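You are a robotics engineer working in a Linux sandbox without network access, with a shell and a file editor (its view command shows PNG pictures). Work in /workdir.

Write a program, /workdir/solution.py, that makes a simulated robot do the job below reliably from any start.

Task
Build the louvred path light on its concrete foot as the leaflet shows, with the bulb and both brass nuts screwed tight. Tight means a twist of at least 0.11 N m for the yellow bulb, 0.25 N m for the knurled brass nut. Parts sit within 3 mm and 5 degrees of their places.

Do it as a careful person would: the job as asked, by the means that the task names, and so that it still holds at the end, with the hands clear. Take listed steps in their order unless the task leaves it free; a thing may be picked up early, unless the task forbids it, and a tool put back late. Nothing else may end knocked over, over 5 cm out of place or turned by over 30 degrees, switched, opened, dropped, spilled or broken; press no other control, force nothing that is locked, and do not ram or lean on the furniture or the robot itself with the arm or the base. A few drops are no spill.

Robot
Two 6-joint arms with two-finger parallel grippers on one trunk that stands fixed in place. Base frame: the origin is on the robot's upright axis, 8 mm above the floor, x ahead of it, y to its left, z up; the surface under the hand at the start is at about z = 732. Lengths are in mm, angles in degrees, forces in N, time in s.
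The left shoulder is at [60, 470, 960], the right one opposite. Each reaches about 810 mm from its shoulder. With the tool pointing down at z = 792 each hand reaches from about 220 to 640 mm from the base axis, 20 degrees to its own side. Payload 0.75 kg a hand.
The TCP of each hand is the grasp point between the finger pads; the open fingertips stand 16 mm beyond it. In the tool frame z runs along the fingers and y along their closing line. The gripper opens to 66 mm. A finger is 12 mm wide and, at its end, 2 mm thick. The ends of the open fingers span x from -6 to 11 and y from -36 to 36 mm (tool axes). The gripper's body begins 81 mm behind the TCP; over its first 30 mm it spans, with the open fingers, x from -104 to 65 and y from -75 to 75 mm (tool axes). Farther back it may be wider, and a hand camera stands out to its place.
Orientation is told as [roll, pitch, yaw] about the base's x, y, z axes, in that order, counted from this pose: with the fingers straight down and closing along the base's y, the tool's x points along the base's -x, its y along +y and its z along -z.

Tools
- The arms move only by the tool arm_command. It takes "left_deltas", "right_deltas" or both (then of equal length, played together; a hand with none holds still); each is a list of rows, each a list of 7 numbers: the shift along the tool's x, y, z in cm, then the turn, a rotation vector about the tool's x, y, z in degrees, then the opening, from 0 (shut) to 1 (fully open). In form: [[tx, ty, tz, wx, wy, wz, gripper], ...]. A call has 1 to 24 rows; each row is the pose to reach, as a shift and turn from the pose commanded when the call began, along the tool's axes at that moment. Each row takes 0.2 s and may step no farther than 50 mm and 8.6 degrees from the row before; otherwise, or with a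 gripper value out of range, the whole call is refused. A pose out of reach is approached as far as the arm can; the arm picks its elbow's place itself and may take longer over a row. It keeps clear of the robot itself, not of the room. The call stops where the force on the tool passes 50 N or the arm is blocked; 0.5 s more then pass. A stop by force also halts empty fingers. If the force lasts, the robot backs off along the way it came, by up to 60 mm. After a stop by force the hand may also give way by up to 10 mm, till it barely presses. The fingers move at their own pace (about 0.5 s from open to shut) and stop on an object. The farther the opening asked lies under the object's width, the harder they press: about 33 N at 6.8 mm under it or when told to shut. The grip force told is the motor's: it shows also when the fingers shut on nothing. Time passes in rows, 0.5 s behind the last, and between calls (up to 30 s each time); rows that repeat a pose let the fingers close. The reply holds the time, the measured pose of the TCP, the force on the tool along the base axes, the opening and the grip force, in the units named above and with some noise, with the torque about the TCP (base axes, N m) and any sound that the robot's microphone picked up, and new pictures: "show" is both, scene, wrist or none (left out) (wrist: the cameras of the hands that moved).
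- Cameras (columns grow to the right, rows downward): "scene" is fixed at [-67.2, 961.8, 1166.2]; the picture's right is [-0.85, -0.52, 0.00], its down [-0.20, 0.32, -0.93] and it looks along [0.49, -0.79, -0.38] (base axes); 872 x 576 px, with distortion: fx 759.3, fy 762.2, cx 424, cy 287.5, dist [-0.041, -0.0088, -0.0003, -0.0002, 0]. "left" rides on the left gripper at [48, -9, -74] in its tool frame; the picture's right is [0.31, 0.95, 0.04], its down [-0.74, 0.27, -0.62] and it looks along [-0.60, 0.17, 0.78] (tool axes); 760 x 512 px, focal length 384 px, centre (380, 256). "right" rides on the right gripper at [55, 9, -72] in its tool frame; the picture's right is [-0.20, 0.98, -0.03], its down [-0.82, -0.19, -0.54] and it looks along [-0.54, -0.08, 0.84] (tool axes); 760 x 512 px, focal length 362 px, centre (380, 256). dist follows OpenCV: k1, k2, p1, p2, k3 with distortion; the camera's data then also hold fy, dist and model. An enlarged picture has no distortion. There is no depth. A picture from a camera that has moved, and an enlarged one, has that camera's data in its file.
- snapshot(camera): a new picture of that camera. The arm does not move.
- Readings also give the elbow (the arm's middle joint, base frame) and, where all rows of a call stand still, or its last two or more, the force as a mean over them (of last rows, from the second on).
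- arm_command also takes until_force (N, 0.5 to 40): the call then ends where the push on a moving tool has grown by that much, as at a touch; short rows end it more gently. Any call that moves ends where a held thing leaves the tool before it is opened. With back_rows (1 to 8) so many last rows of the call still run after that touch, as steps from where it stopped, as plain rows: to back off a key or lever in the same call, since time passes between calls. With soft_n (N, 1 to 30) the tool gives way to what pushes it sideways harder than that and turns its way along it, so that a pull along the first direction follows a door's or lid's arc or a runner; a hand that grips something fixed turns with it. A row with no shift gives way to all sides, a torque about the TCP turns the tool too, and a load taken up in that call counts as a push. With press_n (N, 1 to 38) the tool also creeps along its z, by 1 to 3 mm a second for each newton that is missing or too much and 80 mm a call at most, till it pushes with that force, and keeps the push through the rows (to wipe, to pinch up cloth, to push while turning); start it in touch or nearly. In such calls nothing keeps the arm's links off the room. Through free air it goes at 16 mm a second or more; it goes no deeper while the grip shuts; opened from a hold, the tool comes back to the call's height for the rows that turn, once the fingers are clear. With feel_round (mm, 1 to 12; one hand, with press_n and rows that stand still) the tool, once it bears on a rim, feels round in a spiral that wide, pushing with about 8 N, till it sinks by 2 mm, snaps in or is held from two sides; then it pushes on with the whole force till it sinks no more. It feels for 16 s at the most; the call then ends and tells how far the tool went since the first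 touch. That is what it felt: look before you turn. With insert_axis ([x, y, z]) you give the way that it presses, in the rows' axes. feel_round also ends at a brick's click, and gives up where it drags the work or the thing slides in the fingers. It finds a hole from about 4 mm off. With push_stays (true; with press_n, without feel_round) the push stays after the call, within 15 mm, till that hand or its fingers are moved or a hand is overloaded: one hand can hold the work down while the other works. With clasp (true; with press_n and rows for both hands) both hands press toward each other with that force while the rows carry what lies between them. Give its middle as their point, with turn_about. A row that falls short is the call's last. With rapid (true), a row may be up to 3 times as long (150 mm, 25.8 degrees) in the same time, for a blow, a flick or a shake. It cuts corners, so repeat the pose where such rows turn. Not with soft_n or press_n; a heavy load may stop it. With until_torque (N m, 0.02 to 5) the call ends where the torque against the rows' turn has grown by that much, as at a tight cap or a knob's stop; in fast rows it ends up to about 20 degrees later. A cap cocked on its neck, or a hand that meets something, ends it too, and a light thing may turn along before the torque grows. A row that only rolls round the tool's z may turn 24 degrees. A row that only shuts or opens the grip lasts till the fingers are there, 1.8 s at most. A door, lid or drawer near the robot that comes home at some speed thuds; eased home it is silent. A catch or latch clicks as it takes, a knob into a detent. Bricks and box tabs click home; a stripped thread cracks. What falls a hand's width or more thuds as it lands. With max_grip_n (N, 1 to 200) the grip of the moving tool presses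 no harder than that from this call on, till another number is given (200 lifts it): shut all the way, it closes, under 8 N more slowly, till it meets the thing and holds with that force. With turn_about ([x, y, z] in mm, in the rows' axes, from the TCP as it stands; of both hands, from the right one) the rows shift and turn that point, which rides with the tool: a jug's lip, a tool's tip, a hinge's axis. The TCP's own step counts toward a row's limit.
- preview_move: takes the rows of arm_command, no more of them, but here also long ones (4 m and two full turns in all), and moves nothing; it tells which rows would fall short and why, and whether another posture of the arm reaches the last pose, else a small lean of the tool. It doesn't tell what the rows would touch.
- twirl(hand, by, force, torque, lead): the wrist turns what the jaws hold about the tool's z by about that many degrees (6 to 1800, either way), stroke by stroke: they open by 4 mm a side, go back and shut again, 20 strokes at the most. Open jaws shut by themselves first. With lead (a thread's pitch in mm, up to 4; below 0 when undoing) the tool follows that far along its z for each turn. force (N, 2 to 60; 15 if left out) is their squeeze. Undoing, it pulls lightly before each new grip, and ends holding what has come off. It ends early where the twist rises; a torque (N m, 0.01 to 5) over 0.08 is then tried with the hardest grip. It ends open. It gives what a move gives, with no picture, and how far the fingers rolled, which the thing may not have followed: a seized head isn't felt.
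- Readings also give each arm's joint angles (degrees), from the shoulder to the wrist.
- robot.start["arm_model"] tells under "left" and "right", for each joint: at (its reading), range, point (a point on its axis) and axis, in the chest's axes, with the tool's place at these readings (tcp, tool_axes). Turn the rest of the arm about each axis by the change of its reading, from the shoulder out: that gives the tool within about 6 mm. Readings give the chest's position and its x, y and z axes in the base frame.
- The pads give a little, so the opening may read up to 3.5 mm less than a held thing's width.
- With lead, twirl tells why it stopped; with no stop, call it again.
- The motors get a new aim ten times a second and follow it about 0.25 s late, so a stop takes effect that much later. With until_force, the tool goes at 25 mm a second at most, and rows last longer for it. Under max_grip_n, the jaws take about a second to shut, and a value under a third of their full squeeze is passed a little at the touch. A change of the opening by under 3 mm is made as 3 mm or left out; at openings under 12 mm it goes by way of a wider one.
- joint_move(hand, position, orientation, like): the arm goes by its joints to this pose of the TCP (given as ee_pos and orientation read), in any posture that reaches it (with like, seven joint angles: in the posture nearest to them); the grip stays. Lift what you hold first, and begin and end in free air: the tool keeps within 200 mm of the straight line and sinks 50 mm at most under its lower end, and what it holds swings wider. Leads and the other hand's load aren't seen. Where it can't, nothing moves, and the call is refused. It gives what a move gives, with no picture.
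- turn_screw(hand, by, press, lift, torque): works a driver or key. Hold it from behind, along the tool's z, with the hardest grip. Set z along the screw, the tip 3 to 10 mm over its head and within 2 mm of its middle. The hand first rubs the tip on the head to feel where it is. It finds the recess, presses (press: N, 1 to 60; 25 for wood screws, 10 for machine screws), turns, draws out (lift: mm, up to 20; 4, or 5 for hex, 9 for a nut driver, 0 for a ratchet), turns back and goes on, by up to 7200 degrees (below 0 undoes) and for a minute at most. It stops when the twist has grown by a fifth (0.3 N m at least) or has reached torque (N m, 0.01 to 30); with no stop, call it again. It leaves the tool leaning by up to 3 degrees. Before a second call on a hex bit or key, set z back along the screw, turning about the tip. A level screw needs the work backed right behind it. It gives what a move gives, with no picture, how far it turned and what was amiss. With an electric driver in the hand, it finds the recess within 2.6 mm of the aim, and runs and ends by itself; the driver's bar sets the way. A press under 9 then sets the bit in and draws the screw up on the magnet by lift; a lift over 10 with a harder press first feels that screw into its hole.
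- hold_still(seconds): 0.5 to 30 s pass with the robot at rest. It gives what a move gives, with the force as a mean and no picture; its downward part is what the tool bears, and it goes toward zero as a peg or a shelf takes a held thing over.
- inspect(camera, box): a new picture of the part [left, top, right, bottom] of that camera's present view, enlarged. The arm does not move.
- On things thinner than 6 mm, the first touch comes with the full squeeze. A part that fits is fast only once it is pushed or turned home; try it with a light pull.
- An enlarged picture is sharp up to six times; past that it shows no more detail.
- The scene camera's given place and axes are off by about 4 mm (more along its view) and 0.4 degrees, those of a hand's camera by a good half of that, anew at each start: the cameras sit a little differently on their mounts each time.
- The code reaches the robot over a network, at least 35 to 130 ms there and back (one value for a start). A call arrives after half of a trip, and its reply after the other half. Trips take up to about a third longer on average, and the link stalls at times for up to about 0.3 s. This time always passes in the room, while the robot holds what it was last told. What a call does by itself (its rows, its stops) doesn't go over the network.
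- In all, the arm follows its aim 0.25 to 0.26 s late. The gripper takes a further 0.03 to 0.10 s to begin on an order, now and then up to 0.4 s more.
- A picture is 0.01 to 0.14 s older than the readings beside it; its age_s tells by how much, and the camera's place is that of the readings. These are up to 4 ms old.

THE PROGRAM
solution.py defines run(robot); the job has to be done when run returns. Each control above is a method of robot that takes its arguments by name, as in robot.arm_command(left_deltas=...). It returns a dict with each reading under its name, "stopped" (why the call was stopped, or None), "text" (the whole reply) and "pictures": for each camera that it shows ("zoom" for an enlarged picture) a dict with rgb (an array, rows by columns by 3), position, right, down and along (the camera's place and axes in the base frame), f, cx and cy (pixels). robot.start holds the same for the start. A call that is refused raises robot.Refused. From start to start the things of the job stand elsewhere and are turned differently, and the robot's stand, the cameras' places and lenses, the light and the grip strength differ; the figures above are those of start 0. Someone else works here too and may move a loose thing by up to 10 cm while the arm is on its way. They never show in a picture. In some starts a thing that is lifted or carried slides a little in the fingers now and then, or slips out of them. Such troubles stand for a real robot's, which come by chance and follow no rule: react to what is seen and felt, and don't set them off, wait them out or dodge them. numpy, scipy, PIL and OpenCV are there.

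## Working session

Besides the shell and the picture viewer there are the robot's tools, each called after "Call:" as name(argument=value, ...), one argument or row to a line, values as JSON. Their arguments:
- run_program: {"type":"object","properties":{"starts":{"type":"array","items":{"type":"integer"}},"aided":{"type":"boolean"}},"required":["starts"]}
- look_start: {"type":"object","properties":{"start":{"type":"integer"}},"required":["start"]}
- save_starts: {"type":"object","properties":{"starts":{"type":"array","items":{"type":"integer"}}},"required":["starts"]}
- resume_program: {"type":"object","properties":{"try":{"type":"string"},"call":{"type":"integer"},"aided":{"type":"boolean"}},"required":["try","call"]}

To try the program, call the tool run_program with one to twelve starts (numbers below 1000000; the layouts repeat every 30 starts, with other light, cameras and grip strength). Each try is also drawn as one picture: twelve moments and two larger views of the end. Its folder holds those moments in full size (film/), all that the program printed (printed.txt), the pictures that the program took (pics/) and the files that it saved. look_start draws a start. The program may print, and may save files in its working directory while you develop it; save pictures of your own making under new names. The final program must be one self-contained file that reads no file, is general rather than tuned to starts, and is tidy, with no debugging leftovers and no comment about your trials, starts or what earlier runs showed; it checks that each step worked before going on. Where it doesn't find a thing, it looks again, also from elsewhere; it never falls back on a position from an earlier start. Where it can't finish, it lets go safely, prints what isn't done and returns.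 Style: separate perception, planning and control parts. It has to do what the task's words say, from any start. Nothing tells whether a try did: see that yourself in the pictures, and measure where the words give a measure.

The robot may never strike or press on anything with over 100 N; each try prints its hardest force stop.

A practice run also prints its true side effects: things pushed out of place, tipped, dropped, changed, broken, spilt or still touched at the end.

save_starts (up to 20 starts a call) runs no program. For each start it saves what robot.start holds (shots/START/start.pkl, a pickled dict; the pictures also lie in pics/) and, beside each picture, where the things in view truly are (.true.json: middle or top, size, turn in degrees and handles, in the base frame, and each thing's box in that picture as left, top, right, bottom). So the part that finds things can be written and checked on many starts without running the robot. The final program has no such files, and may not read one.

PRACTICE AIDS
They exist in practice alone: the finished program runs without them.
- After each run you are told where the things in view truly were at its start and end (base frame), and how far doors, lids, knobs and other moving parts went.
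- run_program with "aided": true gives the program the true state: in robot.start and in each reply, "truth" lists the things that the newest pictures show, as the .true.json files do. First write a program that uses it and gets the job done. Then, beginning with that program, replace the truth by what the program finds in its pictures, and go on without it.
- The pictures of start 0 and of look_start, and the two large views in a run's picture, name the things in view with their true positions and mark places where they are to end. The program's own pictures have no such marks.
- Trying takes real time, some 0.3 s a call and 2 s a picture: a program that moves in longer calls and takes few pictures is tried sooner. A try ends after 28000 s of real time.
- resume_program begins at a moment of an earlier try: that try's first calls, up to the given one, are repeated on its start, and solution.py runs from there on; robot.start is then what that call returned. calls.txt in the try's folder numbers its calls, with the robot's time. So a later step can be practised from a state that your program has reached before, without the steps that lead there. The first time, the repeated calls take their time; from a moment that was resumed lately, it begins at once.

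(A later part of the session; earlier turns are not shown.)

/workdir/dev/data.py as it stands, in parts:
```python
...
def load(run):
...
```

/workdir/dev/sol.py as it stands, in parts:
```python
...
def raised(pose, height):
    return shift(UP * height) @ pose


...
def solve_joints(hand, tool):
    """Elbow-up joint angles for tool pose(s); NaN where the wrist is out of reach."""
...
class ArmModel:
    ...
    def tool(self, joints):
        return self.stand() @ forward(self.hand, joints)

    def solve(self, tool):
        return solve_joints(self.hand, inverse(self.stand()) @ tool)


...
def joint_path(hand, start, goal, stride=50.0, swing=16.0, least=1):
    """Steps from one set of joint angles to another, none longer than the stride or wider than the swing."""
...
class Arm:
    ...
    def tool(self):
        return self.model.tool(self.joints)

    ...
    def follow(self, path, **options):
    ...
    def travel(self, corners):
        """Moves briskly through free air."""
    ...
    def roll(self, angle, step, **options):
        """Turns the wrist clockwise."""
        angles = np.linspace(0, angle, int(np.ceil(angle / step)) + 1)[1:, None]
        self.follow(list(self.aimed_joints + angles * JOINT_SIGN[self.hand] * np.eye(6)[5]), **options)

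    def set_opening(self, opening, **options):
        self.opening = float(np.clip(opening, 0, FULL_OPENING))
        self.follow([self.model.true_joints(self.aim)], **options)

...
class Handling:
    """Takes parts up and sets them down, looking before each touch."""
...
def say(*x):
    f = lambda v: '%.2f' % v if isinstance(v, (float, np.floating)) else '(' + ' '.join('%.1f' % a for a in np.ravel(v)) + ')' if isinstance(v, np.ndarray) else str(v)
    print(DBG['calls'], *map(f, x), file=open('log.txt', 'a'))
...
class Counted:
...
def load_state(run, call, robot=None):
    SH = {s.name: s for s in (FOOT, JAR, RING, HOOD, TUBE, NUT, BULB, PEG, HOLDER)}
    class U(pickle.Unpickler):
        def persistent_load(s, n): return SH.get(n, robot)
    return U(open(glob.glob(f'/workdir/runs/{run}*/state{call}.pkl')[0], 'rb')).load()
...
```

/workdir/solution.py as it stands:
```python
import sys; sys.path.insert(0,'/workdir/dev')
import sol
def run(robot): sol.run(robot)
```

```bash
cd /workdir && cat src/c_outline.py src/d_finding.py
```

```text
# =====================================================================================
# Perception: fitting a part's outline to the pictures
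# =====================================================================================


def visible_contour(part, view, others=()):
    points, across, twins = part.shape.contour(part.local(view.eye))
    points, across = apply(part.pose, points * part.scale), across @ part.pose[:3, :3].T
    keep = np.flatnonzero(view.shows(view.project(points)))
    for body in (part, *others):
        keep = keep[~body.hides(points[keep], view.eye)]
    return points[keep], across[keep], twins[keep]


def visible_share(part, view, others):
    points = apply(part.pose, part.scale * part.shape.contour(part.local(view.eye))[0])
    return len(visible_contour(part, view, others)[0]) / max((~part.hides(points, view.eye)).sum(), 1)


def find_edges(view, points, across, reach):
    """For each point, the edge near it: how far across (mm), how clear (0 to 1), and the mm of a pixel."""
    pixels = view.project(points)
    along = unit(view.project(points + 0.1 * unit(np.cross(across, points - view.eye))) - pixels)
    normal = along[:, ::-1] * [1, -1]
    density = ((view.project(points + 0.1 * across) - pixels) * normal).sum(1) / 0.1
    step = max(reach * np.abs(density).mean() / 8, 0.4)
    level = int(np.clip(np.log2(step) + 0.5, 0, 3))
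    offsets = np.arange(-11, 12)
    grid = (pixels[:, None, None] + step * offsets[:, None, None] * normal[:, None, None]
            + max(step, 1) * np.array([-1.5, 0, 1.5])[:, None] * along[:, None, None])
    colours = view.colours(grid, level).mean(2)
    gap = 1 if step > 0.7 else 2
    ahead, behind = np.roll(colours, -gap, 1), np.roll(colours, gap, 1)
    contrast = (norm(ahead - behind) / np.sqrt(colours.mean((1, 2)) + 5)[:, None])[:, 2:-2]
    left, middle, right = contrast[:, :-2], contrast[:, 1:-1], contrast[:, 2:]
    clarity = np.where((middle > left) & (middle >= right), middle ** 2 / (middle ** 2 + 1.5 ** 2), 0)
    clarity *= (middle / np.maximum(middle.max(1, keepdims=True), 1e-6)) ** 0.3
    pick = np.arange(len(points)), (clarity * np.exp(-0.5 * (offsets[3:-3] / 6) ** 2)).argmax(1)
    fraction = 0.5 * (right - left)[pick] / np.maximum((2 * middle - left - right)[pick], 1e-6)
    return (pick[1] - 8 + np.clip(fraction, -1, 1)) * step / density, clarity[pick], 1 / np.abs(density)


def sightings(part, views, reach, others=()):
    """The part's contour in all views, with the edges found near it."""
    found = [(np.zeros((0, 3)), np.zeros((0, 3)), np.zeros(0, bool), *np.zeros((3, 0)))]
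    for view in views:
        points, across, twins = visible_contour(part, view, others)
        if len(points):
            found.append((points, across, twins, *find_edges(view, points, across, reach)))
    return [np.concatenate(column) for column in zip(*found)]


def support(part, views, others=(), slack=0.5, twins_only=False):
    """The share of the part's contour that the pictures bear out."""
    _, _, twins, offset, clarity, pixel = sightings(part, views, 3 * slack, others)
    agreement = (clarity * np.exp(-0.5 * offset ** 2 / (slack ** 2 + (0.5 * pixel) ** 2)))[twins | (not twins_only)]
    return agreement.sum() / (len(agreement) + 10)


def scan(part, views, motions, grain, others=()):
    """For each motion of the part, how well its contour then runs along edges; chance edges cancel out."""
    total, count = np.zeros(len(motions)), 10
    for view in views:
        points, across, _ = visible_contour(part, view, others)
        points, across = (array[::len(array) // 140 + 1] for array in (points, across))
        if len(points) == 0:
            continue
        along = unit(view.project(points + 0.1 * unit(np.cross(across, points - view.eye))) - view.project(points))
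        wanted = (-(along[:, 0] + 1j * along[:, 1]) ** 2).astype(np.complex64).view(np.float32)
        level = int(np.clip(np.log2(grain * view.focal / norm(view.eye - part.centre) / 1.6), 0, 3))
        lens = np.array([[view.focal, 0, view.centre[0], 0], [0, view.focal, view.centre[1], 0], [0, 0, 2 ** level, 0]])
        cameras = (lens @ inverse(view.pose) @ motions).astype(np.float32)
        u, v, depth = cameras.swapaxes(0, 1) @ np.vstack([points.T, np.ones(len(points))]).astype(np.float32)
        edges = view.edge_field(level)[..., None].view(np.float32)
        total += cv2.remap(edges, u / depth, v / depth, cv2.INTER_LINEAR).reshape(len(motions), -1) @ wanted
        count += len(points)
    return total / count


def agreement(part, views, others=()):
    return scan(part, views, np.eye(4)[None], 1.0, others)[0]


def best_shift(trials, views, reach, step, others=()):
    """The trial that fits best when each is shifted sideways within the reach, there."""
    motions = shift(lattice(*[np.arange(-reach, reach + 0.1, step)] * 2, [0]))
    scores = np.array([scan(trial, views, motions, step, others) for trial in trials])
    which, motion = np.unravel_index(scores.argmax(), scores.shape)
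    return trials[which].at(motions[motion] @ trials[which].pose)


def fit_outline(part, views, reaches, others=(), spread=(20, 20, 20, 20, 20, 20, 1e-5), axes=np.eye(3)):
    """The part, moved onto its edges. The spread tells how far it may shift, turn (in those axes) and grow."""
    moved, prior = np.zeros(7), np.asarray(spread, float) ** -2.0
    for reach in reaches:
        points, across, _, offset, clarity, pixel = sightings(part, views, reach, others)
        arms = points - part.centre
        slopes = np.column_stack([across @ axes, np.radians(np.cross(arms, across)) @ axes, (arms * across).sum(1)])
        step = np.zeros(7)
        for slack in np.array([1, 0.6, 0.4, 0.25]) * reach:
            miss = (offset - slopes @ step) / np.hypot(slack, 0.7 * pixel)
            weighted = slopes.T * clarity / (1 + miss ** 2) ** 2 / (slack ** 2 + 0.3 + 4 * pixel ** 2)
            step = np.linalg.solve(weighted @ slopes + np.diag(prior), weighted @ offset - prior * moved)
        moved += step
        frame = make_pose(axes, part.centre)
        sink = shift(-UP * step[6] * part.scale * part.shape.height / 2)
        part = Part(part.shape, frame @ twist(step[:6]) @ inverse(frame) @ part.pose @ sink, part.scale * (1 + step[6]))
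    return part


def find_spin(part, views, others=()):
    """The part, turned about its axis to where its rods or holes are seen."""
    turned = [part.at(part.pose @ turn("z", angle)) for angle in np.arange(-90, 90, 3)]
    return max(turned, key=lambda trial: support(trial, views, others, slack=1.0, twins_only=True))


def track(part, view, others, spread, axes=np.eye(3)):
    """The part as one close view shows it, searched for from near to far, and how well the view bears it out."""
    best = (0.0, part)
    for first in (4, 2, 0):
        trial = fit_outline(part, [view], (8, 5, 3, 2, 1.3, 1, 0.6, 0.6)[first:], others, (*spread, 1e-5), axes)
        best = max(best, (support(trial, [view], others) + 0.005 * first, trial), key=lambda option: option[0])
        if best[0] > 0.72:
            break
    backing, seen = best
    if part.shape.has_twins and (twins := support(seen, [view], others, twins_only=True)) < 0.3:
        spun = fit_outline(find_spin(seen, [view], others), [view], (2, 1, 0.6), others, (*spread, 1e-5), axes)
        if support(spun, [view], others, twins_only=True) > twins + 0.2:
            seen = spun
    return seen, backing
# =====================================================================================
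# Perception: finding the parts and the bench
# =====================================================================================

CONVINCING = {"foot": 0.42, "hood": 0.42, "ring": 0.45, "bulb": 0.4, "jar": 0.36, "tube": 0.38, "nut": 0.38}


def log_colours(view):
    """Red, green and blue on a log scale, with the grey of the fingers as white balance."""
    logs = np.log(view.levels[0].astype(np.float32) + 8)
    grey = np.median(np.vstack([logs[~view.clear][::50], np.zeros(3, np.float32)]), 0)
    return cv2.split(logs - (grey - grey.mean()))


def darkness(red, green, blue):
    return -(red + green + blue) / 3


def paleness(red, green, blue):
    return -2 * np.minimum(np.hypot(red - green, green - blue), 0.3)


def whiteness(red, green, blue):
    return paleness(red, green, blue) + 0.5 * (blue - np.median(blue[::8, ::8]))


def yellowness(red, green, blue):
    return np.maximum(np.minimum(red, green) - blue, 0.35) / 2


def woodiness(red, green, blue):
    return np.clip((red - green) / 0.15, -1, 1) * (green - blue > 0.08)


def edginess(red, green, blue):
    lines = blur(np.abs(blur(green, 0.7) - blur(green, 2.0)), 0.8)
    return lines / (lines + 0.04)


def cue_volume(views, cue, chart, heights, known=()):
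    """The views' mean cue over the chart at each height, leaving out what the known parts cover."""
    total = np.zeros((len(heights), *chart.shape, 2), np.float32)
    for view in views:
        seen = view.clear.astype(np.uint8)
        for part in known:
            if (apply(inverse(view.pose), part.centre)[2]) > part.size:
                cv2.fillConvexPoly(seen, cv2.convexHull(view.project(part.skin).astype(np.int32)), 0)
        seen = cv2.erode(seen, None, iterations=2)
        image = np.dstack([cue(*log_colours(view)) * seen, seen]).astype(np.float32)
        for layer, height in zip(total, heights):
            layer += chart.warp(view, image, height)
    return total[..., 0] / (total[..., 1] + 0.5)


def peaks(layer, spacing, count):
    """Cells of the highest local maxima."""
    cells = np.argwhere((layer == ndimage.maximum_filter(layer, spacing)) & (layer > 0))
    return cells[np.argsort(-layer[tuple(cells.T)])[:count]]


def find_board(views, height, scale):
    """The pose of the board's top, with its long side along y."""
    chart = Chart(1)
    wood = cue_volume(views, woodiness, chart, [height])[0]

    def best_at(angle):
        frame = shift(np.r_[chart.CORNER + chart.EXTENT / 2, height]) @ turn("z", angle) @ shift([-400, -600, 0])
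        onto = (shift(np.r_[-chart.CORNER, 0]) @ frame)[np.ix_([1, 0], [1, 0, 3])]
        squared = cv2.warpAffine(wood, onto, (1200, 800), flags=cv2.WARP_INVERSE_MAP)
        cover = cv2.blur(squared, tuple(int(n * scale / 2) * 2 + 1 for n in BOARD_SIZE[1::-1]))
        return cover.max(), angle, frame @ shift([*np.unravel_index(cover.argmax(), cover.shape), 0])

    rough = max(map(best_at, np.arange(-60, 61, 3)))[1]
    return max(map(best_at, rough + np.arange(-3, 3, 0.2)))[2]


def find_leaflet(points, table):
    """The slanted leaflet among the room's points: a pose at its lower edge (z is its normal), and its width."""
    points = points[(points[:, 2] > table + 15) & (points[:, 0] > 520) & (points[:, 0] < 1100) & (points[:, 1] < 560)]
    a, b, c = points[np.random.default_rng(0).integers(len(points), size=(3, 600))]
    normals = unit(np.cross(b - a, c - a))
    close = (np.abs(((points - a[:, None]) * normals[:, None]).sum(2)) < 3) & (norm(normals[:, :2]) > 0.5)[:, None]
    sheet = points[close[close.sum(1).argmax()]]
    normal = np.linalg.svd(sheet - sheet.mean(0))[2][2]
    normal *= np.sign(normal[2])
    pose = pose_along(normal, sheet.mean(0), UP)
    low, high = np.percentile(apply(inverse(pose), sheet)[:, 1], [1, 99])
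    width = max(high - low + 30, 830 - (high - low))
    return pose @ shift([(table - pose[2, 3]) / pose[2, 0], (low + high) / 2, 0]), width


class Bench:
    """What stays put: the table, the board with its pegs, the leaflet and the things around."""

    def __init__(self, views, height, room, scale):
        self.scale, self.top, self.table = scale, height, height - scale * BOARD_SIZE[2]
        self.board = find_board(views, height, scale)
        self.half = scale * BOARD_SIZE[:2] / 2
        self.fixtures = [Part(shape, self.board @ shift([scale * x, scale * y, 0]), scale)
                         for shape, x, y in BOARD_FIXTURES]
        self.leaflet, width = find_leaflet(room, self.table)
        sheet = apply(self.leaflet, lattice(np.arange(0, 320, 8), np.arange(-width / 2, width / 2, 8), [0]))
        rim = np.vstack([lattice(np.linspace(-1, 1, 100), [-1, 1], [0]), lattice([-1, 1], np.linspace(-1, 1, 220), [0])])
        clutter = room[(room[:, 2] > height + 25) & (self.inset(room) < -60) & (room[:, 0] > 300)]
        self.points = np.vstack([sheet, apply(self.board, rim * np.r_[self.half, 0]), clutter]
                                + [fixture.skin for fixture in self.fixtures])

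    def inset(self, points):
        """How far the points lie inside the board's edge."""
        return (self.half - np.abs((points[..., :2] - self.board[:2, 3]) @ self.board[:2, :2])).min(-1)

    def ground(self, points):
        return np.where(self.inset(points) > -1, self.top, self.table)


@dataclass
class Scene:
    """What is known of the work: the bench, all parts, and the seat of each that is mounted."""
    bench: Bench
    parts: list
    mounted: dict = field(default_factory=dict)
    station: np.ndarray = None  # where the foot is to stand

    @property
    def foot(self):
        return next(part for part in self.parts if part.shape is FOOT)

    def loose(self):
        return [part for part in self.parts if part not in self.mounted and part.shape is not FOOT]

    def besides(self, part):
        return [other for other in self.parts if other is not part]

    def screens(self, part):
        """The parts that may hide this one."""
        return [other for other in self.besides(part) if other.shape is not JAR and norm(other.centre - part.centre) < 220]

    def points(self, without=None):
        return np.vstack([self.bench.points] + [part.skin for part in self.besides(without)])


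FAIR_AGREEMENT = 0.4
KIT = {HOOD: 1, RING: 2, FOOT: 1, BULB: 1, JAR: 1, NUT: 2, TUBE: 6}
CUES = {HOOD: darkness, RING: darkness, FOOT: paleness, BULB: yellowness, JAR: edginess, NUT: yellowness, TUBE: whiteness}


def stances(shape, scale, tilts, step):
    """Poses of a part that rests at these tilts, turned all round, from the ground below its middle."""
    middle = GLOBE_HEIGHT if shape is BULB else shape.height / 2
    poses = []
    for tilt in tilts:
        tipped = turn("y", tilt) @ shift(-UP * scale * middle)
        tipped = raised(tipped, -apply(tipped, scale * shape.skin)[:, 2].min())
        poses.extend(turn("z", np.arange(0, 360, step) if tilt % 180 else [0]) @ tipped)
    return poses


def template(shape):
    """Points at which a part shows its cue, and points around it at which it does not."""
    if shape is JAR:
        rims = shape.corners[shape.corners[:, 12] > 0, :3][::2]
        return rims, rims * [1.2, 1.2, 1]
    reach = 4 + shape.radius / 4
    points = np.random.default_rng(0).uniform([-shape.radius - reach] * 2 + [-reach],
                                              [shape.radius + reach] * 2 + [shape.height + reach], (9000, 3))
    distance = shape.distance(points)
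    return points[(distance < 0) & (distance > -5)][:100], points[(distance > 3) & (distance < reach + 2)][:200]


def likely_places(views, bench, shape, known, count):
    """Places on the bench above which the part's colour or rims show best, standing or lying."""
    chart, scale, (on, off) = Chart(2), bench.scale, template(shape)
    pitch = 2 if shape is JAR else 4
    heights = np.arange(bench.table, bench.top + scale * min(shape.height, JAR.height) + 8, pitch)
    volume = np.pad(cue_volume(views, CUES[shape], chart, heights, known), ((0, 0), (50, 50), (50, 50)), "edge")
    floor = chart.points(bench.ground(chart.points(0)))
    within = (bench.inset(floor) > -190) & ((floor - bench.leaflet[:3, 3]) @ bench.leaflet[:3, 2] > 0)

    def mean_cue(points, ground):
        points = points[(points[:, 2] > -1) & (points[:, 2] + ground < heights[-1])]
        cells = np.rint((points + UP * (ground - bench.table)) / [2, 2, pitch]).astype(int) + [50, 50, 0]
        return sum(volume[k, i:i + chart.shape[0], j:j + chart.shape[1]] for i, j, k in cells) / len(cells)

    def score(pose):
        layers = [mean_cue(apply(pose, scale * on), ground) - mean_cue(apply(pose, scale * off), ground)
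                  for ground in (bench.top, bench.table)]
        return np.where(floor[..., 2] == bench.top, *layers) * within

    places = []
    for tilt in (0,) if shape.has_twins else (0, 90):
        scores = np.max([score(pose) for pose in stances(shape, scale, [tilt], 8 if shape is JAR else 45)], 0)
        found = floor[tuple(peaks(scores, int(shape.radius) + 5, count).T)]
        places += [place for place in found if all(norm(place - other) > 7 for other in places)]
    return places


def nearest_views(views, part, count=8):
    seeing = [view for view in views if view.shows(view.project(part.skin[::10])).mean() > 0.6]
    return sorted(seeing, key=lambda view: norm(view.eye - part.centre))[:count]


def aim_bulb(bulb, views, bench):
    """The bulb, turned about its globe so that its neck lies where the globe is not yellow."""
    globe = bulb.point(GLOBE_HEIGHT)
    around = unit(np.random.default_rng(0).normal(size=(800, 3)))
    bare = np.zeros(len(around))
    for view in views:
        colours = np.log(view.colours(view.project(globe + bulb.scale * GLOBE_RADIUS * around)) + 8)
        bare += np.where(yellowness(*colours.T) > 0.25, -1, 1) * (around @ unit(view.eye - globe) > 0.4)
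    bearings, tilts = lattice(np.arange(0, 360, 4), [0] if globe[2] > bench.top + 30 else [75, 90, 100]).T
    poses = shift(globe) @ turn("z", bearings) @ turn("y", tilts) @ shift(-UP * bulb.scale * GLOBE_HEIGHT)
    return bulb.at(poses[((poses[:, :3, 2] @ around.T < -0.65) @ bare).argmax()])


def fit_near(place, shape, views, scene, growth):
    """The part that fits best near a place, however it rests there, and how well it fits."""
    bench = scene.bench
    upright = Part(shape, make_pose(bench.board[:3, :3], place), bench.scale)
    views, others = nearest_views(views, upright), scene.screens(upright)
    grounds = np.unique(bench.ground(place + (upright.size + 8) * circle(8))) - place[2]
    if shape.has_twins:
        poses, search = stances(shape, bench.scale, (0, 5.5, 9.5), 45), (36, 3)
    else:
        tilts = (0, 90, 72) if shape is BULB else (0, 90, 180) if len(grounds) == 1 else (0, 90, 180, 30, 60)
        poses, search = stances(shape, bench.scale, tilts, 8 if shape is JAR else 16), (9, 1.5)
    part = best_shift([upright.at(raised(upright.pose, ground) @ pose) for ground in grounds for pose in poses],
                      views[:5], *search, others)
    part = fit_outline(aim_bulb(part, views, bench) if shape is BULB else part, views,
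                       (3, 3, 2, 1.4, 1, 1)[2 * (shape.radius < 15):], others, (5, 5, 2, 8, 8, 10, growth))
    in_sight = np.mean([visible_share(part, view, others) for view in views] or 0)
    return agreement(part, views, others) * min(in_sight / 0.7, 1), part


def find_parts(views, scene, shape, count, growth=1e-5):
    """Up to that many more parts of a shape: those whose outlines the views bear out best."""
    fits = [fit_near(place, shape, views, scene, growth)
            for place in likely_places(views, scene.bench, shape, scene.parts, 2 * KIT[shape] + 6)]
    DBG['found'] = fits  #D
    parts = []
    for backing, part in sorted(fits, key=lambda option: -option[0]):
        if backing > FAIR_AGREEMENT and all(other.distance(part.skin).min() > -2.5 and norm(other.centre - part.centre) > 9
                                            for other in scene.parts + parts):
            parts.append(find_spin(part, nearest_views(views, part), scene.screens(part)) if shape.has_twins else part)
    return parts[:count]


def take_stock(views, scene, seat=None):
    """Drops the parts that are no longer where they were, and looks for all that are missing, also at this seat."""
    def still_there(part):
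        near, others = nearest_views(views, part), scene.screens(part)
        seen = fit_outline(part, near, (2, 1.4, 1), others, (2, 2, 1, 3, 3, 5, 1e-5))
        say('   still', part.shape.name, seen.centre - part.centre, agreement(seen, near, others))  #D
        return agreement(seen, near, others) > FAIR_AGREEMENT

    for part in scene.loose() + [part for part in scene.parts if part.shape is FOOT and not scene.mounted]:
        if not still_there(part):
            scene.parts.remove(part)
    if scene.mounted and seat not in scene.mounted.values():
        fallen = Part(seat.shape, seat.pose(scene.foot), scene.bench.scale)
        if still_there(fallen):
            scene.parts.append(fallen)
            scene.mounted[fallen] = seat
    for shape, count in KIT.items():
        missing = count - sum(part.shape is shape for part in scene.parts)
        if missing > 0:
            scene.parts += find_parts(views, scene, shape, missing)
            say('found', shape.name, *[f'{p.centre.round()}{p.axis[2]:.1f}:{a:.2f}' for a, p in sorted(DBG['found'], key=lambda f: -f[0])[:missing + 1]])  #D
```

```bash
cd /workdir && cat dev/dbg.py; cat dev/sn; sed -n 1,75p src/b_calibration.py; dev/sm 028
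```

```text
np.set_printoptions(precision=1, suppress=True, linewidth=200)
DBG = dict(calls=0, snaps=0)
def say(*x):
    f = lambda v: '%.2f' % v if isinstance(v, (float, np.floating)) else '(' + ' '.join('%.1f' % a for a in np.ravel(v)) + ')' if isinstance(v, np.ndarray) else str(v)
    print(DBG['calls'], *map(f, x), file=open('log.txt', 'a'))
def state(a):
    h, r = a.hand, a.reply
    return 'w %s %s F%s T%s %s' % (a.width, r[h + '_finger_force'], r[h + '_contact_force'], r[h + '_wrist_torque'], [l[:90] for l in r['text'].split('\n') if not l.startswith(('left','right','chest','clock'))] or '')
def snap(v, parts, size=320):
    import os; os.makedirs('snaps', exist_ok=True); DBG['snaps'] += 1
    p = parts[0]; c = v.project(p.centre); l = apply(inverse(v.pose), p.centre); r = min(1.15 * v.focal * (p.size + 6) * norm(l) / l[2] ** 2, 0.55 * v.rgb.shape[1]); k = size / 2 / r
    A = np.array([[k, 0, size / 2 - k * c[0]], [0, k, size / 2 - k * c[1]]]); im = cv2.warpAffine((255 * (v.rgb / 255.) ** 0.7).astype(np.uint8), A, (size, size), flags=cv2.INTER_CUBIC)
    for q in parts:
        for u in (v.project(visible_contour(q, v, [o for o in parts if o is not q and o.shape is not JAR])[0]) * k + A[:, 2]).round().astype(int):
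            if 0 <= u[0] < size and 0 <= u[1] < size: im[u[1], u[0] - 1:u[0] + 1] = (255, 0, 0)
    cv2.putText(im, str(DBG['snaps']), (3, 18), 0, .6, (0, 255, 255), 2); cv2.imwrite('snaps/%d.png' % DBG['snaps'], im[..., ::-1])
    return '#%d' % DBG['snaps']
import pickle, glob, sys, types
class Counted:
    def __init__(s, r): s.r = r
    def __getattr__(s, n):
        f = getattr(s.r, n)
        if n in ('start', 'Refused'): return f
        def g(**k):
            r = f(**k); DBG['calls'] += 1; return r
        return g
def dump_survey():
    import os
    pickle.dump(({}, DBG.pop('log')), open('log.pkl' if not os.path.exists('log.pkl') else 'log%d.pkl' % DBG['calls'], 'wb'))
def mark(job):
    class P(pickle.Pickler):
        def persistent_id(s, o): return o.name if isinstance(o, Shape) else 'robot' if isinstance(o, Counted) else None
    P(open('state%d.pkl' % DBG['calls'], 'wb')).dump(job); say('MARK', job.to_do[0].shape.name, 't', job.worker.reply['clock'])
def load_state(run, call, robot=None):
    SH = {s.name: s for s in (FOOT, JAR, RING, HOOD, TUBE, NUT, BULB, PEG, HOLDER)}
    class U(pickle.Unpickler):
        def persistent_load(s, n): return SH.get(n, robot)
    return U(open(glob.glob(f'/workdir/runs/{run}*/state{call}.pkl')[0], 'rb')).load()
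RESUME = None
def resumed(robot):
    DBG['calls'] = RESUME[1]; work(load_state(*RESUME, robot))
#!/usr/bin/env python3
import sys,glob,cv2,numpy as np
a=sys.argv[1:]; d=sorted(glob.glob('/workdir/runs/*'))[-1]
if a and '_' in a[0]: d=glob.glob('/workdir/runs/*'+a.pop(0).replace('_','_start'))[0]
n=[i for s in a for i in range(int(s.split('-')[0]),int(s.split('-')[-1])+1)] or range(1,len(glob.glob(d+'/snaps/*'))+1)
I=[i for i in (cv2.imread(f'{d}/snaps/{i}.png') for i in n) if i is not None]; c=min(len(I),4 if len(I)<9 else 5)
while len(I)%c: I.append(I[0]*0)
M=np.vstack([np.hstack(I[i:i+c]) for i in range(0,len(I),c)])
cv2.imwrite('/workdir/dev/m.png',M if len(I)<9 else cv2.resize(M,None,fx=.8,fy=.8,interpolation=cv2.INTER_AREA))
# =====================================================================================
# Perception: pictures and self-calibration
# =====================================================================================


def told_camera(picture):
    axes = np.column_stack([picture["right"], picture["down"], picture["along"]]).astype(float)
    return make_pose(nearest_rotation(axes), picture["position"])


class View:
    """One picture of a hand's camera, with the arm's readings at that moment."""

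    def __init__(self, picture, model, opening):
        self.rgb = np.ascontiguousarray(picture["rgb"], np.uint8)
        self.levels = [cv2.GaussianBlur(self.rgb, (0, 0), 0.5)]
        for _ in range(3):
            self.levels.append(cv2.pyrDown(self.levels[-1]))
        self.edge_fields = {}
        self.told_focal = float(picture["f"])
        self.centre = np.array([picture["cx"], picture["cy"]], float) - 0.5
        self.model, self.opening = model, opening
        self.readings = solve_joints(model.hand, told_camera(picture) @ inverse(model.bracket))
        self.refresh()
        self.mask_fingers()

    def refresh(self):
        self.pose = self.model.camera(self.readings)
        self.tool = self.pose @ inverse(self.model.mount())
        self.eye = self.pose[:3, 3]
        self.focal = self.told_focal * (1 + self.model.errors[-1])

    def project(self, points):
        local = (points - self.eye) @ self.pose[:3, :3]
        return self.centre + self.focal * local[..., :2] / np.maximum(local[..., 2:], 1e-3)

    def slope(self, points):
        """How the points' pixels move, per mm along the base's axes."""
        return np.stack([self.project(points + 0.01 * d) - self.project(points) for d in np.eye(3)], -1) / 0.01

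    def rays(self, pixels):
        flat = (pixels - self.centre) / self.focal
        return unit(flat @ self.pose[:3, :2].T + self.pose[:3, 2])

    def shows(self, pixels):
        """Which pixels lie in the picture and not on the fingers."""
        rows, cols = self.clear.shape
        u, v = np.moveaxis(np.rint(np.clip(pixels, -9, 9999)).astype(int), -1, 0)
        inside = (u >= 2) & (u < cols - 2) & (v >= 2) & (v < rows - 2)
        return inside & self.clear[np.clip(v, 0, rows - 1), np.clip(u, 0, cols - 1)]

    def colours(self, pixels, level=0):
        flat = (pixels / 2 ** level).astype(np.float32).reshape(len(pixels), -1, 2)
        values = cv2.remap(self.levels[level], flat, None, cv2.INTER_LINEAR, borderMode=cv2.BORDER_REPLICATE)
        return values.reshape(pixels.shape[:-1] + (3,)).astype(np.float32)

    def edge_field(self, level):
        """The edges as complex numbers: the size tells how clear one is, the angle is twice its direction."""
        if level not in self.edge_fields:
            image = np.sqrt(self.levels[level].astype(np.float32) + 5)
            slopes = cv2.Sobel(image, -1, 1, 0) + 1j * cv2.Sobel(image, -1, 0, 1)
            edges = (slopes ** 2).sum(2) / ((np.abs(slopes) ** 2).sum(2) + 2.5 ** 2)
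            self.edge_fields[level] = (edges * self.clear[::2 ** level, ::2 ** level]).astype(np.complex64)
        return self.edge_fields[level]

    def mask_fingers(self):
        mask = np.ones(self.rgb.shape[:2], np.uint8)
        for side, piece in itertools.product((-1, 1), FINGER_PIECES):
            corners = apply(self.tool, (piece + [0, self.opening / 2, 0]) * [1, side, 1])
            outline = cv2.convexHull(np.clip(self.project(corners), -3e4, 3e4).astype(np.int32))
            cv2.fillConvexPoly(mask, outline, 0)
        self.clear = cv2.erode(mask, None, iterations=int(self.focal / 130)) > 0


def find_features(view):
== 028_start1 b18 j147 t178 t211 r244 t270 t304 r336 t362 t417 h446 n473 n580 
137 tight .06 .15 .11 .09 .05 .02 .22 .21 .26 .29
570 tight .09 .12 .13 .17 .19 .23 .23 .23 .22 .23 .22 .24 .20 .20 .15 .22 .26 .24 .26 .30 .25 .31 .33 .31 .28 .33 .31
664 TROUBLE the thread does not take
667 TROUBLE the nut is not where it was
691 TROUBLE no nut is to be seen
715 TROUBLE the nut cannot be grasped
== 028_start5 b18 j178 t239 t272 r305 t331 t362 r393 t419 t474 
168 tight .14 .09 .05 .02 .08 .13 -0.00 .15 .13 .10 .08 .06 .10 .05 .15 .11 .02 .11 .10 .13 .11 .15 .11 .14 .07 .45
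182 TROUBLE the jar is not where it was
474 TROUBLE the tube cannot be grasped
== 028_start8 b18 j192 t223 t256 r290 t315 t346 r377 t402 t431 h486 n513 n635 
51 TROUBLE the bulb is not where it was
182 tight .25 .27
626 tight .19 .17 .22 .25 .20 .26 .24 .21 .28 .28 .29 .36 .39 .33 .36 .33 .38 .32
665 TROUBLE the nut is not where it was
758 !! stopped in row 5 (left hand): the held thing left the tool
809 not tight -0.06 -0.02 -0.02 -0.06 -0.02 .00 -0.04 -0.02 -0.03 -0.03 .00 -0.00 -0.06 -0.02 -0.04 -0.02 -0.06 -0.02 .00 -0.05 -0.02 -0.08 -0.04 -0.0
813 TROUBLE the thread does not come tight
817 TROUBLE the nut is not where it was
841 TROUBLE no nut is to be seen
== 028_start9 b18 j151 t182 t215 r249 t275 t306 r337 t363 t393 h423 n450 
141 tight .11 .09 .07 -0.00 .14 .03 -0.08 -0.07 .10 -0.02 .15 .05 .14 .15 -0.02 .13 .05 -0.05 .13 .15 .00 -0.01 -0.06 -0.06 .07 .40
570 not tight .11 .20 .17 .16 .17 .24 .18 .22 .18 .20 .25 .22 .10 .21 .03 .20 .20 .20 .11 .15 .18 .22 .18 .17 .21 .23 .15 .13 .19 .13 .13 .22 .13 .18 
574 TROUBLE the thread does not come tight
637 not tight .21 .17 .18 .21 .20 .18 .19 .18 .17 .26 .19 .21 .16 .20 .26 .22 .18 .19 .27 .19 .19 .14 .21 .22 .19 .21 .17 .19 .20 .18 .19 .20 .18 .18 
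641 TROUBLE the thread does not come tight
704 not tight .16 .24 .26 .16 .18 .23 .16 .22 .23 .18 .27 .16 .25 .24 .26 .20 .27 .15 .20 .26 .24 .20 .28 .24 .12 .24 .21 .27 .16 .16 .22 .14 .24 .20 
708 TROUBLE the thread does not come tight
720 !! stopped in row 9 (left hand): the held thing left the tool
771 not tight .01 -0.02 .00 .02 -0.04 .01 -0.06 -0.05 -0.01 -0.01 -0.06 .04 -0.06 -0.02 .02 .02 -0.11 -0.00 -0.05 .00 .01 -0.09 .03 -0.08 .01 -0.07 -0
775 TROUBLE the thread does not come tight
779 TROUBLE the nut is not where it was
823 TROUBLE the nut did not go onto its seat
```

```bash
cd /workdir && dev/lg runs/028_start1* | awk '$1>=473' | grep -v ' at ' | cut -c1-170 | head -60; echo; dev/lg runs/028_start8* | awk '$1>=635' | grep -v ' at ' | cut -c1-170 | head -50
```

```text
473 look hood (-0.8 -0.2 0.2) 0.18 0.59 #67
473 seat hood (-0.3 0.7 0.2) 0.18
473 MARK nut t 568.70
473 take nut (383.0 101.3 756.7) 0.69 left True
475 look nut (0.7 -2.5 0.2) 0.22 0.63 #68
480 closed in (0.7 0.1 -0.5)
481 grasped w 20.7 32.3 F[-5.1, 8.1, 4.7] T[0.24, 0.02, 0.03] 
484 load nut (1.0 0.0 -1.4) (0.0 -0.5 -0.0) 0.68 #69
486 load nut (0.2 -0.1 -0.2) (-0.0 0.5 0.1) 0.67 #70
486 lamp foot:0.31/15 jar:0.00/0 ring:0.00/0 ring:-0.00/15 hood:0.44/186
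489 load nut (0.2 -0.1 -0.2) (-0.2 0.1 0.3) 0.71 #71
492 reached 135.84 134.50
497 look nut (-0.1 0.3 1.0) 0.50 0.73 #72
497 seat nut (0.2 0.1 1.0) 0.50
503 closed in (0.5 -0.3 -0.9)
508 stroke 0 0.09 (-1.4 -1.7 2.6) 20.90
513 stroke 1 0.07 (-0.6 -1.5 2.3) 20.90
518 stroke 2 0.05 (-1.0 -1.4 1.9) 21.40
523 stroke 3 0.03 (-1.6 -1.5 1.7) 21.40
528 stroke 4 0.10 (-1.8 -1.2 1.8) 21.60
533 stroke 5 0.03 (-1.3 -1.4 1.5) 21.60
538 stroke 6 0.10 (-1.8 -1.5 1.1) 21.60
542 !! stopped in row 21 (left hand): the torque grew by the amount asked; the commanded pose is now the measured one
570 tight 0.09 0.12 0.13 0.17 0.19 0.23 0.23 0.23 0.22 0.23 0.22 0.24 0.20 0.20 0.15 0.22 0.26 0.24 0.26 0.30 0.25 0.31 0.33 0.31 0.28 0.33 0.31
579 foot (4.2 3.2 -0.0) (-0.5 -0.2 -11.0) 0.45 0.56 ['#73', '#74']
580 look nut (0.3 -1.6 0.5) 1.00 0.75 #75
580 seat nut (-1.2 -0.9 0.5) 1.00
580 MARK nut t 748.40
580 take nut (485.5 -58.2 756.7) 1.85 left True
582 look nut (1.2 -2.5 0.3) 0.34 0.62 #76
587 closed in (-0.2 -0.3 -0.1)
588 grasped w 20.5 33.0 F[-8.1, 11.0, 5.2] T[0.05, 0.19, 0.01] 
591 load nut (-0.0 0.0 -1.0) (0.0 -0.3 -0.0) 0.71 #77
593 load nut (0.0 0.0 0.0) (-0.0 0.1 0.0) 0.80 #78
593 lamp foot:0.45/15 jar:0.00/0 ring:0.00/0 ring:0.00/0 hood:0.49/118
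596 load nut (0.0 -0.1 -0.1) (-0.1 -0.1 0.2) 0.81 #79
599 reached 135.73 134.50
604 look nut (-0.6 0.3 0.6) 0.62 0.78 #80
604 seat nut (0.1 0.7 0.6) 0.62
610 closed in (-0.7 -0.4 0.1)
615 stroke 0 0.04 (1.5 2.7 1.4) 20.90
620 stroke 1 0.03 (2.5 3.8 0.9) 20.70
625 stroke 2 -0.00 (2.5 4.1 1.0) 20.70
630 stroke 3 0.05 (2.7 4.8 0.9) 20.90
635 stroke 4 -0.02 (2.6 4.9 1.1) 20.90
640 stroke 5 0.08 (3.0 5.6 1.0) 20.50
645 stroke 6 -0.07 (3.3 5.8 0.7) 20.70
650 stroke 7 0.03 (3.8 6.6 0.9) 20.20
655 stroke 8 0.04 (3.8 6.8 1.1) 19.60
660 stroke 9 0.01 (3.8 7.2 0.9) 20.20
664 TROUBLE the thread does not take
665 look nut (0.3 -0.8 1.4) 1.06 0.19 #81
667 look nut (-0.8 -0.0 2.1) 0.24 0.26 #82
667 TROUBLE the nut is not where it was
686 still nut (-1.1 -0.6 0.8) 0.23
686 still nut (-1.1 -0.6 0.8) 0.23
686 found nut [362. 196. 750.]0.5:0.38 [358. 224. 749.]0.4:0.36
686 station (0.0 0.0 0.0) []
691 foot (0.6 7.1 -0.2) (-1.0 0.7 -7.1) 0.32 0.39 ['#83', '#84']
691 TROUBLE no nut is to be seen

635 look nut (-0.2 0.1 -1.5) 1.91 0.72 #86
635 seat nut (0.2 -0.0 -1.5) 1.91
635 MARK nut t 828.20
635 take nut (323.3 -273.4 740.8) 2.72 right False
638 look nut (-0.1 0.1 0.0) 0.02 0.73 #87
643 closed in (0.4 -0.1 0.0)
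644 grasped w 20.9 32.6 F[0.9, 1.2, 5.0] T[-0.06, 0.03, -0.05] 
647 load nut (0.8 -0.0 -1.3) (0.0 -0.3 0.0) 0.68 #88
649 load nut (0.3 0.0 -0.8) (0.1 -0.5 0.1) 0.74 #89
654 closed in (-1.5 0.5 2.0)
660 look nut (0.3 1.4 0.1) 0.48 0.72 #90
660 take nut (310.6 -3.3 752.6) 0.46 left True
663 look nut (0.4 -0.2 0.0) 0.00 0.05 #91
665 look nut (0.0 0.1 0.0) 0.01 0.05 #92
665 TROUBLE the nut is not where it was
684 still nut (0.0 -0.2 -0.0) 0.00
684 still nut (-0.2 0.7 0.0) 0.02
684 found nut [375. -2. 753.]1.0:0.70 [478. 185. 756.]-0.0:0.28
684 station (0.0 0.0 0.0) []
689 foot (0.7 -0.6 -0.0) (0.7 0.6 0.7) 0.49 0.46 ['#93', '#94']
689 take nut (374.8 -2.5 752.7) 0.74 left True
691 look nut (-0.1 0.0 0.1) 0.29 0.64 #95
696 closed in (0.3 -0.3 0.7)
697 grasped w 20.3 33.1 F[-9.1, 14.6, 1.7] T[-0.2, -0.08, -0.02] 
700 load nut (0.9 -0.2 0.7) (-0.2 0.1 0.1) 0.75 #96
702 load nut (0.1 -0.1 -0.1) (-0.0 0.2 0.0) 0.75 #97
702 lamp foot:0.19/43 jar:0.01/13 ring:-0.03/6 ring:-0.05/9 hood:0.08/263
705 load nut (0.2 -0.1 -0.4) (-0.1 -0.1 0.0) 0.79 #98
708 reached 136.96 134.50
713 look nut (-0.3 0.9 0.4) 1.02 0.73 #99
713 seat nut (0.5 0.7 0.4) 1.02
719 closed in (0.7 0.4 0.2)
724 stroke 0 0.05 (0.7 1.0 0.7) 20.60
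729 stroke 1 0.01 (1.2 1.7 0.7) 20.90
734 stroke 2 0.07 (1.9 3.3 0.6) 20.90
739 stroke 3 0.00 (3.2 4.4 0.7) 20.60
744 stroke 4 0.01 (4.2 4.8 1.0) 20.60
749 stroke 5 -0.03 (6.0 6.5 1.8) 20.00
754 stroke 6 -0.02 (7.9 9.2 2.3) 18.60
758 !! stopped in row 5 (left hand): the held thing left the tool; the commanded pose is now the measured one
809 not tight -0.06 -0.02 -0.02 -0.06 -0.02 0.00 -0.04 -0.02 -0.03 -0.03 0.00 -0.00 -0.06 -0.02 -0.04 -0.02 -0.06 -0.02 0.00 -0.05 -0.02 -0.08 -0.04 -0.02 0.01 -0.05 0.03
813 TROUBLE the thread does not come tight
814 look nut (0.4 0.5 -0.6) 0.40 0.17 #100
817 look nut (0.2 0.1 -2.0) 0.67 0.20 #101
817 TROUBLE the nut is not where it was
836 still nut (0.9 1.3 0.8) 0.09
836 still nut (0.9 1.3 0.8) 0.09
836 found nut [494. 167. 755.]-0.0:0.24 [494. 174. 755.]-0.0:0.22
836 station (0.0 0.0 0.0) []
841 foot (2.1 -3.3 -0.1) (-0.4 -0.0 -0.5) 0.23 0.40 ['#102', '#103']
```

```bash
cd /workdir && ls runs/028_start1*; ls runs/028_start1*/film; cat runs/028_start1*/printed.txt | tail -30
```

```text
calls.txt
film
film.png
log.pkl
log.txt
log686.pkl
log710.pkl
log734.pkl
log758.pkl
log782.pkl
log806.pkl
log830.pkl
log854.pkl
pics
printed.txt
snaps
solution.py
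state147.pkl
state178.pkl
state18.pkl
state211.pkl
state244.pkl
state270.pkl
state304.pkl
state336.pkl
state362.pkl
state417.pkl
state446.pkl
state473.pkl
state580.pkl
00_0s.png
01_39s.png
02_112s.png
03_160s.png
04_222s.png
05_345s.png
06_478s.png
07_738s.png
08_865s.png
09_1012s.png
10_1246s.png
11_1390s.png
Stopped because the nut cannot be grasped. Not done: nut.
```

```bash
cd /workdir && cat dev/exp.py | head -60; sed -n 719,730p runs/028_start8*/calls.txt | cut -c1-200; python3 -c "
import json,glob
f=glob.glob('shots/0/pics/*scene*.true.json')[0]; d=json.load(open(f)); print([x for x in (d if isinstance(d,list) else d['things']) if 'nut' in str(x) or 'foot' in str(x)][:3])"
```

```text
import sys; sys.path.insert(0,'/workdir/dev')
import sol, pickle, time, glob, os
from sol import *
from data import loadparts
class Counted:
    def __init__(s,r): s.r=r
    def __getattr__(s,n):
        f=getattr(s.r,n)
        if n in ('start','Refused'): return f
        def g(**k):
            r=f(**k); DBG['calls']+=1; return r
        return g
def setup(robot,run):
    robot=Counted(robot); A={h:Arm(robot,h) for h in HANDS}
    E,P=pickle.load(open(f'/workdir/runs/{run}/cal.pkl','rb'))
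    bench,br=pickle.load(open(f'/workdir/runs/{run}/bench.pkl','rb'))
    for h in A:
        A[h].model.errors=E[h]; A[h].model.bracket=br[h]; A[h].jump(A[h].readings)
    return A,Scene(bench,loadparts(run))
SH={s.name:s for s in (FOOT,JAR,RING,HOOD,TUBE,NUT,BULB,PEG,HOLDER)}
class P(pickle.Pickler):
    def persistent_id(s,o): return o.name if isinstance(o,Shape) else 'robot' if isinstance(o,Counted) else None
def mark(*x):
    P(open('state%d.pkl'%DBG['calls'],'wb')).dump(x); say('MARK')
def resume(robot,run,call):
    robot=Counted(robot)
    class U(pickle.Unpickler):
        def persistent_load(s,n): return SH.get(n,robot)
    DBG['calls']=call
    return U(open(glob.glob(f'/workdir/runs/{run}*/state{call}.pkl')[0],'rb')).load()
def truth(a,name):
    r=a.robot.snapshot(camera='scene'); return [(t['centre'],t['yaw'],t.get('tilt')) for t in r['truth'] if name in t['name'] and 'size' in t]
def fetch(H,seat,w='left'):
    """brings a part into the worker's hand; returns its hold at the seat"""
    S=H.scene; M={h:a.model for h,a in H.arms.items()}
    for p in sorted([p for p in S.loose() if p.shape is seat.shape],key=lambda p:norm(p.centre-SHOULDER[w])):
        for k in range(4):
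            I=Itinerary(S,M,w,p,seat); cost,pick,direct=I.first_leg(); say(p.shape.name,p.centre,cost,direct)
            if pick is None: break
            a=H.pick(p,pick); g=[(pick.grip,inverse(a.load.pose))]
            if direct: return I.straight(None,I.at_seat(g))[2]
            H.put(a,I.by_rest(pick.hand,None,g)[2])
719 961.0 s arm_command
720 961.8 s arm_command
721 962.6 s arm_command
722 963.7 s arm_command
723 969.1 s arm_command
724 971.2 s arm_command
725 972.2 s arm_command
726 975.5 s arm_command
727 976.8 s arm_command
728 983.9 s arm_command
729 986.1 s arm_command
730 987.0 s arm_command
[{'name': 'concrete lamp foot', 'centre': [466.0, 209.0, 812.0], 'size': [117.0, 117.0, 137.0], 'yaw': -68.0, 'tilt': 0, 'foot_top_z': [744.0, 881.0], 'box': [337, 217, 427, 346]}, {'name': 'tinted lamp jar', 'centre': [572.0, 343.0, 787.0], 'size': [54.0, 53.0, 86.0], 'yaw': 89.0, 'tilt': 0, 'foot_top_z': [744.0, 830.0], 'box': [224, 274, 273, 353]}, {'name': 'white spacer tube', 'centre': [524.0, -131.0, 747.0], 'size': [15.0, 15.0, 28.0], 'yaw': -49.0, 'tilt': 0, 'foot_top_z': [733.0, 761.0], 'box': [465, 238, 473, 254]}]
```

```bash
cd /workdir && cat >> dev/dbg.py <<'E'
def truth(arm, names=('foot', 'nut')):
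    r = arm.robot.snapshot(camera='scene')
    return ' '.join('%s%s/%s/%s' % (t['name'].split()[-1], t['centre'], t['yaw'], t.get('tilt')) for t in r.get('truth') or [] if 'size' in t and t['name'].split()[-1] in names).replace('.0', '')
E
dev/use 028_start1 580; cat >> solution.py <<'E'
from sol import *
def run_down(self, arm, start, sweep, opening):
    off=lambda: (arm.tool - arm.model.tool(start))[:3, 3]
    say('sure',arm.sure,'start',arm.model.tool(start)[:3,3],arm.model.tool(start)[:3,2]*57,arm.model.tool(start)[:3,0], truth(arm))
    for n in range(3):
        arm.set_opening(opening, max_grip_n=200); say('open',off())
        arm.follow(joint_path(arm.hand, arm.aimed_joints, start, swing=22), rapid=True); say('back',off(),truth(arm))
        arm.set_opening(0, max_grip_n=13); say('shut',off(),arm.width,truth(arm))
        for k in range(4):
            arm.roll(sweep/4, 9.0, until_torque=0.12); say(' roll',off(),arm.tool[:3,2]*57,arm.width,truth(arm))
    raise SystemExit
sol.Handling.run_down=run_down
E
```

```text
(no output)
```

Call:
resume_program(
  try="028_start1",
  call=580,
  aided=true,
)

```text
start 1: the program ran to its end; ended at 830 s after 74 calls; force stops 0; side effects: none; picture: runs/029_start1/film.png
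truly, at the start (base frame, mm): concrete lamp foot middle [520.0, 225.0, 820.0], turned -86.0 degrees; tinted lamp jar middle [585.0, 323.0, 793.0], turned 17.0 degrees; white spacer tube middle [658.0, 154.0, 763.0], turned -37.0 degrees; white spacer tube middle [350.0, 280.0, 763.0], turned 147.0 degrees; green louvre ring middle [346.0, 454.0, 757.0], turned -66.0 degrees; white spacer tube middle [578.0, -115.0, 763.0], turned 126.0 degrees; white spacer tube middle [436.0, -97.0, 763.0], turned -39.0 degrees; green louvre ring middle [545.0, 486.0, 757.0], turned -27.0 degrees; white spacer tube middle [420.0, -149.0, 763.0], turned -47.0 degrees; white spacer tube middle [541.0, 130.0, 763.0], turned -154.0 degrees; black lamp hood middle [593.0, 5.0, 772.0], turned -18.0 degrees; yellow bulb middle [415.0, 327.0, 766.0], turned 122.0 degrees; knurled brass nut middle [386.0, 103.0, 756.0], turned 163.0 degrees; knurled brass nut middle [488.0, -57.0, 756.0], turned 96.0 degrees; path light board middle [500.0, 203.0, 749.0], turned -82.0 degrees
truly, at the end (base frame, mm): concrete lamp foot middle [434.0, 214.0, 820.0], turned -112.0 degrees; tinted lamp jar middle [434.0, 214.0, 832.0], turned -27.0 degrees; green louvre ring middle [434.0, 214.0, 811.0], turned -112.0 degrees; green louvre ring middle [435.0, 214.0, 843.0], turned -112.0 degrees; white spacer tube middle [451.0, 255.0, 802.0], turned 131.0 degrees; black lamp hood middle [435.0, 214.0, 890.0], turned -112.0 degrees; yellow bulb middle [434.0, 214.0, 824.0], turned 10.0 degrees; knurled brass nut middle [417.0, 173.0, 891.0], turned 29.0 degrees; knurled brass nut middle [451.0, 256.0, 895.0], turned 162.0 degrees; path light board middle [501.0, 200.0, 749.0], turned -81.0 degrees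; path light leaflet middle [852.0, 264.0, 870.0], turned -75.0 degrees
```

```bash
cd /workdir && dev/lg | grep -v ' at ' | tail -26
```

```text
599 reached 135.56 134.50
604 look nut (-0.7 0.6 0.8) 0.64 0.78 #5
604 seat nut (0.3 0.9 0.8) 0.64
610 closed in (-0.4 -0.2 -0.1)
611 sure True start (448.1 249.5 906.9) (0.1 -0.5 -57.0) (0.4 -0.9 0.0) foot[433, 211, 820]/-113/0 nut[416, 170, 891]/28/0 nut[451, 252, 897]/-178/0
612 open (0.2 -0.7 1.6)
614 back (0.9 -0.7 1.5) foot[433, 211, 820]/-113/0 nut[416, 170, 891]/28/0 nut[451, 252, 897]/-178/0
616 shut (0.7 -0.6 1.5) 20.90 foot[433, 211, 820]/-113/0 nut[416, 170, 891]/28/0 nut[451, 252, 897]/-178/0
618 roll (-0.2 -0.4 1.3) (0.1 -0.6 -57.0) 20.70 foot[435, 211, 820]/-114/0 nut[416, 170, 891]/27/0 nut[453, 252, 896]/111/0
620 roll (1.1 2.5 1.2) (0.1 -0.4 -57.0) 20.90 foot[436, 211, 820]/-115/0 nut[417, 171, 891]/26/0 nut[455, 252, 896]/40/0
622 roll (2.8 4.1 1.2) (0.4 -0.3 -57.0) 20.70 foot[435, 211, 820]/-115/0 nut[416, 171, 891]/27/0 nut[454, 252, 896]/-30/0
624 roll (2.9 2.8 1.1) (0.6 -0.4 -57.0) 20.90 foot[434, 212, 820]/-113/0 nut[416, 171, 892]/28/0 nut[452, 253, 896]/-102/0
625 open (1.5 0.3 1.4)
627 back (1.0 -0.2 1.0) foot[434, 212, 820]/-113/0 nut[417, 171, 891]/28/0 nut[452, 254, 896]/-73/0
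629 shut (1.7 0.4 0.9) 20.90 foot[434, 212, 820]/-113/0 nut[417, 171, 891]/28/0 nut[452, 254, 896]/-73/0
631 roll (-0.0 0.4 0.9) (0.2 -0.5 -57.0) 20.90 foot[435, 212, 820]/-114/0 nut[417, 171, 891]/27/0 nut[454, 253, 896]/-144/0
633 roll (1.6 2.8 0.6) (0.3 -0.4 -57.0) 20.90 foot[436, 212, 820]/-115/0 nut[417, 171, 891]/26/0 nut[455, 252, 896]/146/0
635 roll (2.7 4.9 0.7) (0.4 -0.3 -57.0) 20.90 foot[435, 212, 820]/-114/0 nut[417, 171, 892]/27/0 nut[454, 253, 896]/75/0
637 roll (2.3 4.1 0.5) (0.4 -0.2 -57.0) 20.90 foot[434, 213, 820]/-113/0 nut[416, 172, 892]/29/0 nut[451, 254, 896]/4/0
638 open (0.9 1.5 0.6)
640 back (0.3 0.3 0.7) foot[434, 214, 820]/-113/0 nut[417, 172, 891]/29/0 nut[451, 255, 895]/87/0
642 shut (1.0 1.1 0.4) 20.70 foot[434, 214, 820]/-112/0 nut[417, 172, 891]/29/0 nut[450, 255, 895]/87/0
644 roll (-0.1 -0.0 0.8) (0.2 -0.5 -57.0) 20.70 foot[436, 213, 820]/-114/0 nut[417, 172, 891]/27/0 nut[454, 254, 895]/16/0
646 roll (1.7 3.3 0.4) (0.3 -0.4 -57.0) 20.70 foot[437, 212, 820]/-116/0 nut[418, 172, 891]/25/0 nut[457, 252, 895]/-56/0
648 roll (3.1 6.5 0.3) (0.4 0.0 -57.0) 20.70 foot[436, 213, 820]/-114/0 nut[417, 172, 892]/27/0 nut[454, 253, 895]/-127/0
650 roll (2.9 5.1 0.3) (0.5 -0.0 -57.0) 20.70 foot[434, 214, 820]/-112/0 nut[417, 172, 892]/29/0 nut[450, 255, 895]/162/0
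```

```bash
cd /workdir && dev/lg runs/028_start9* | awk '$1>=450 && $1<=530' | grep -v ' at ' | cut -c1-150 | tail -12; dev/use 028_start9 450; cat >> solution.py <<'E'
from sol import *
import pickle
def run(robot):
    robot=Counted(robot); job=load_state('028_start9',450,robot); arm=job.worker; D=[]
    rng=np.random.default_rng(0); q0=arm.model.solve(raised(arm.tool,60)); arm.travel([q0])
    for k in range(40):
        arm.follow([q0+rng.uniform(-1.2,1.2,6)])
        D.append((solve_joints('left',arm.command),arm.readings,arm.reply['left_contact_force'],arm.reply['left_wrist_torque']))
    pickle.dump(D,open('D.pkl','wb'))
E
```

```text
469 reached 137.50 134.50
474 look nut (-0.1 0.7 -0.2) 0.35 0.69 #65
474 seat nut (-0.7 -0.0 -0.2) 0.35
480 closed in (0.2 -0.6 -0.7)
485 stroke 0 0.08 (0.5 0.3 0.9) 20.80
490 stroke 1 0.02 (0.8 1.2 0.1) 20.30
495 stroke 2 -0.00 (0.5 1.2 -0.2) 20.30
500 stroke 3 0.08 (-0.1 1.1 -0.3) 20.30
505 stroke 4 0.08 (-0.5 1.0 -0.4) 20.50
510 stroke 5 0.07 (0.2 1.3 -0.7) 20.50
515 stroke 6 0.08 (-0.6 1.1 -0.4) 20.80
519 !! stopped in row 20 (left hand): the torque grew by the amount asked; the commanded pose is now the measured one
```

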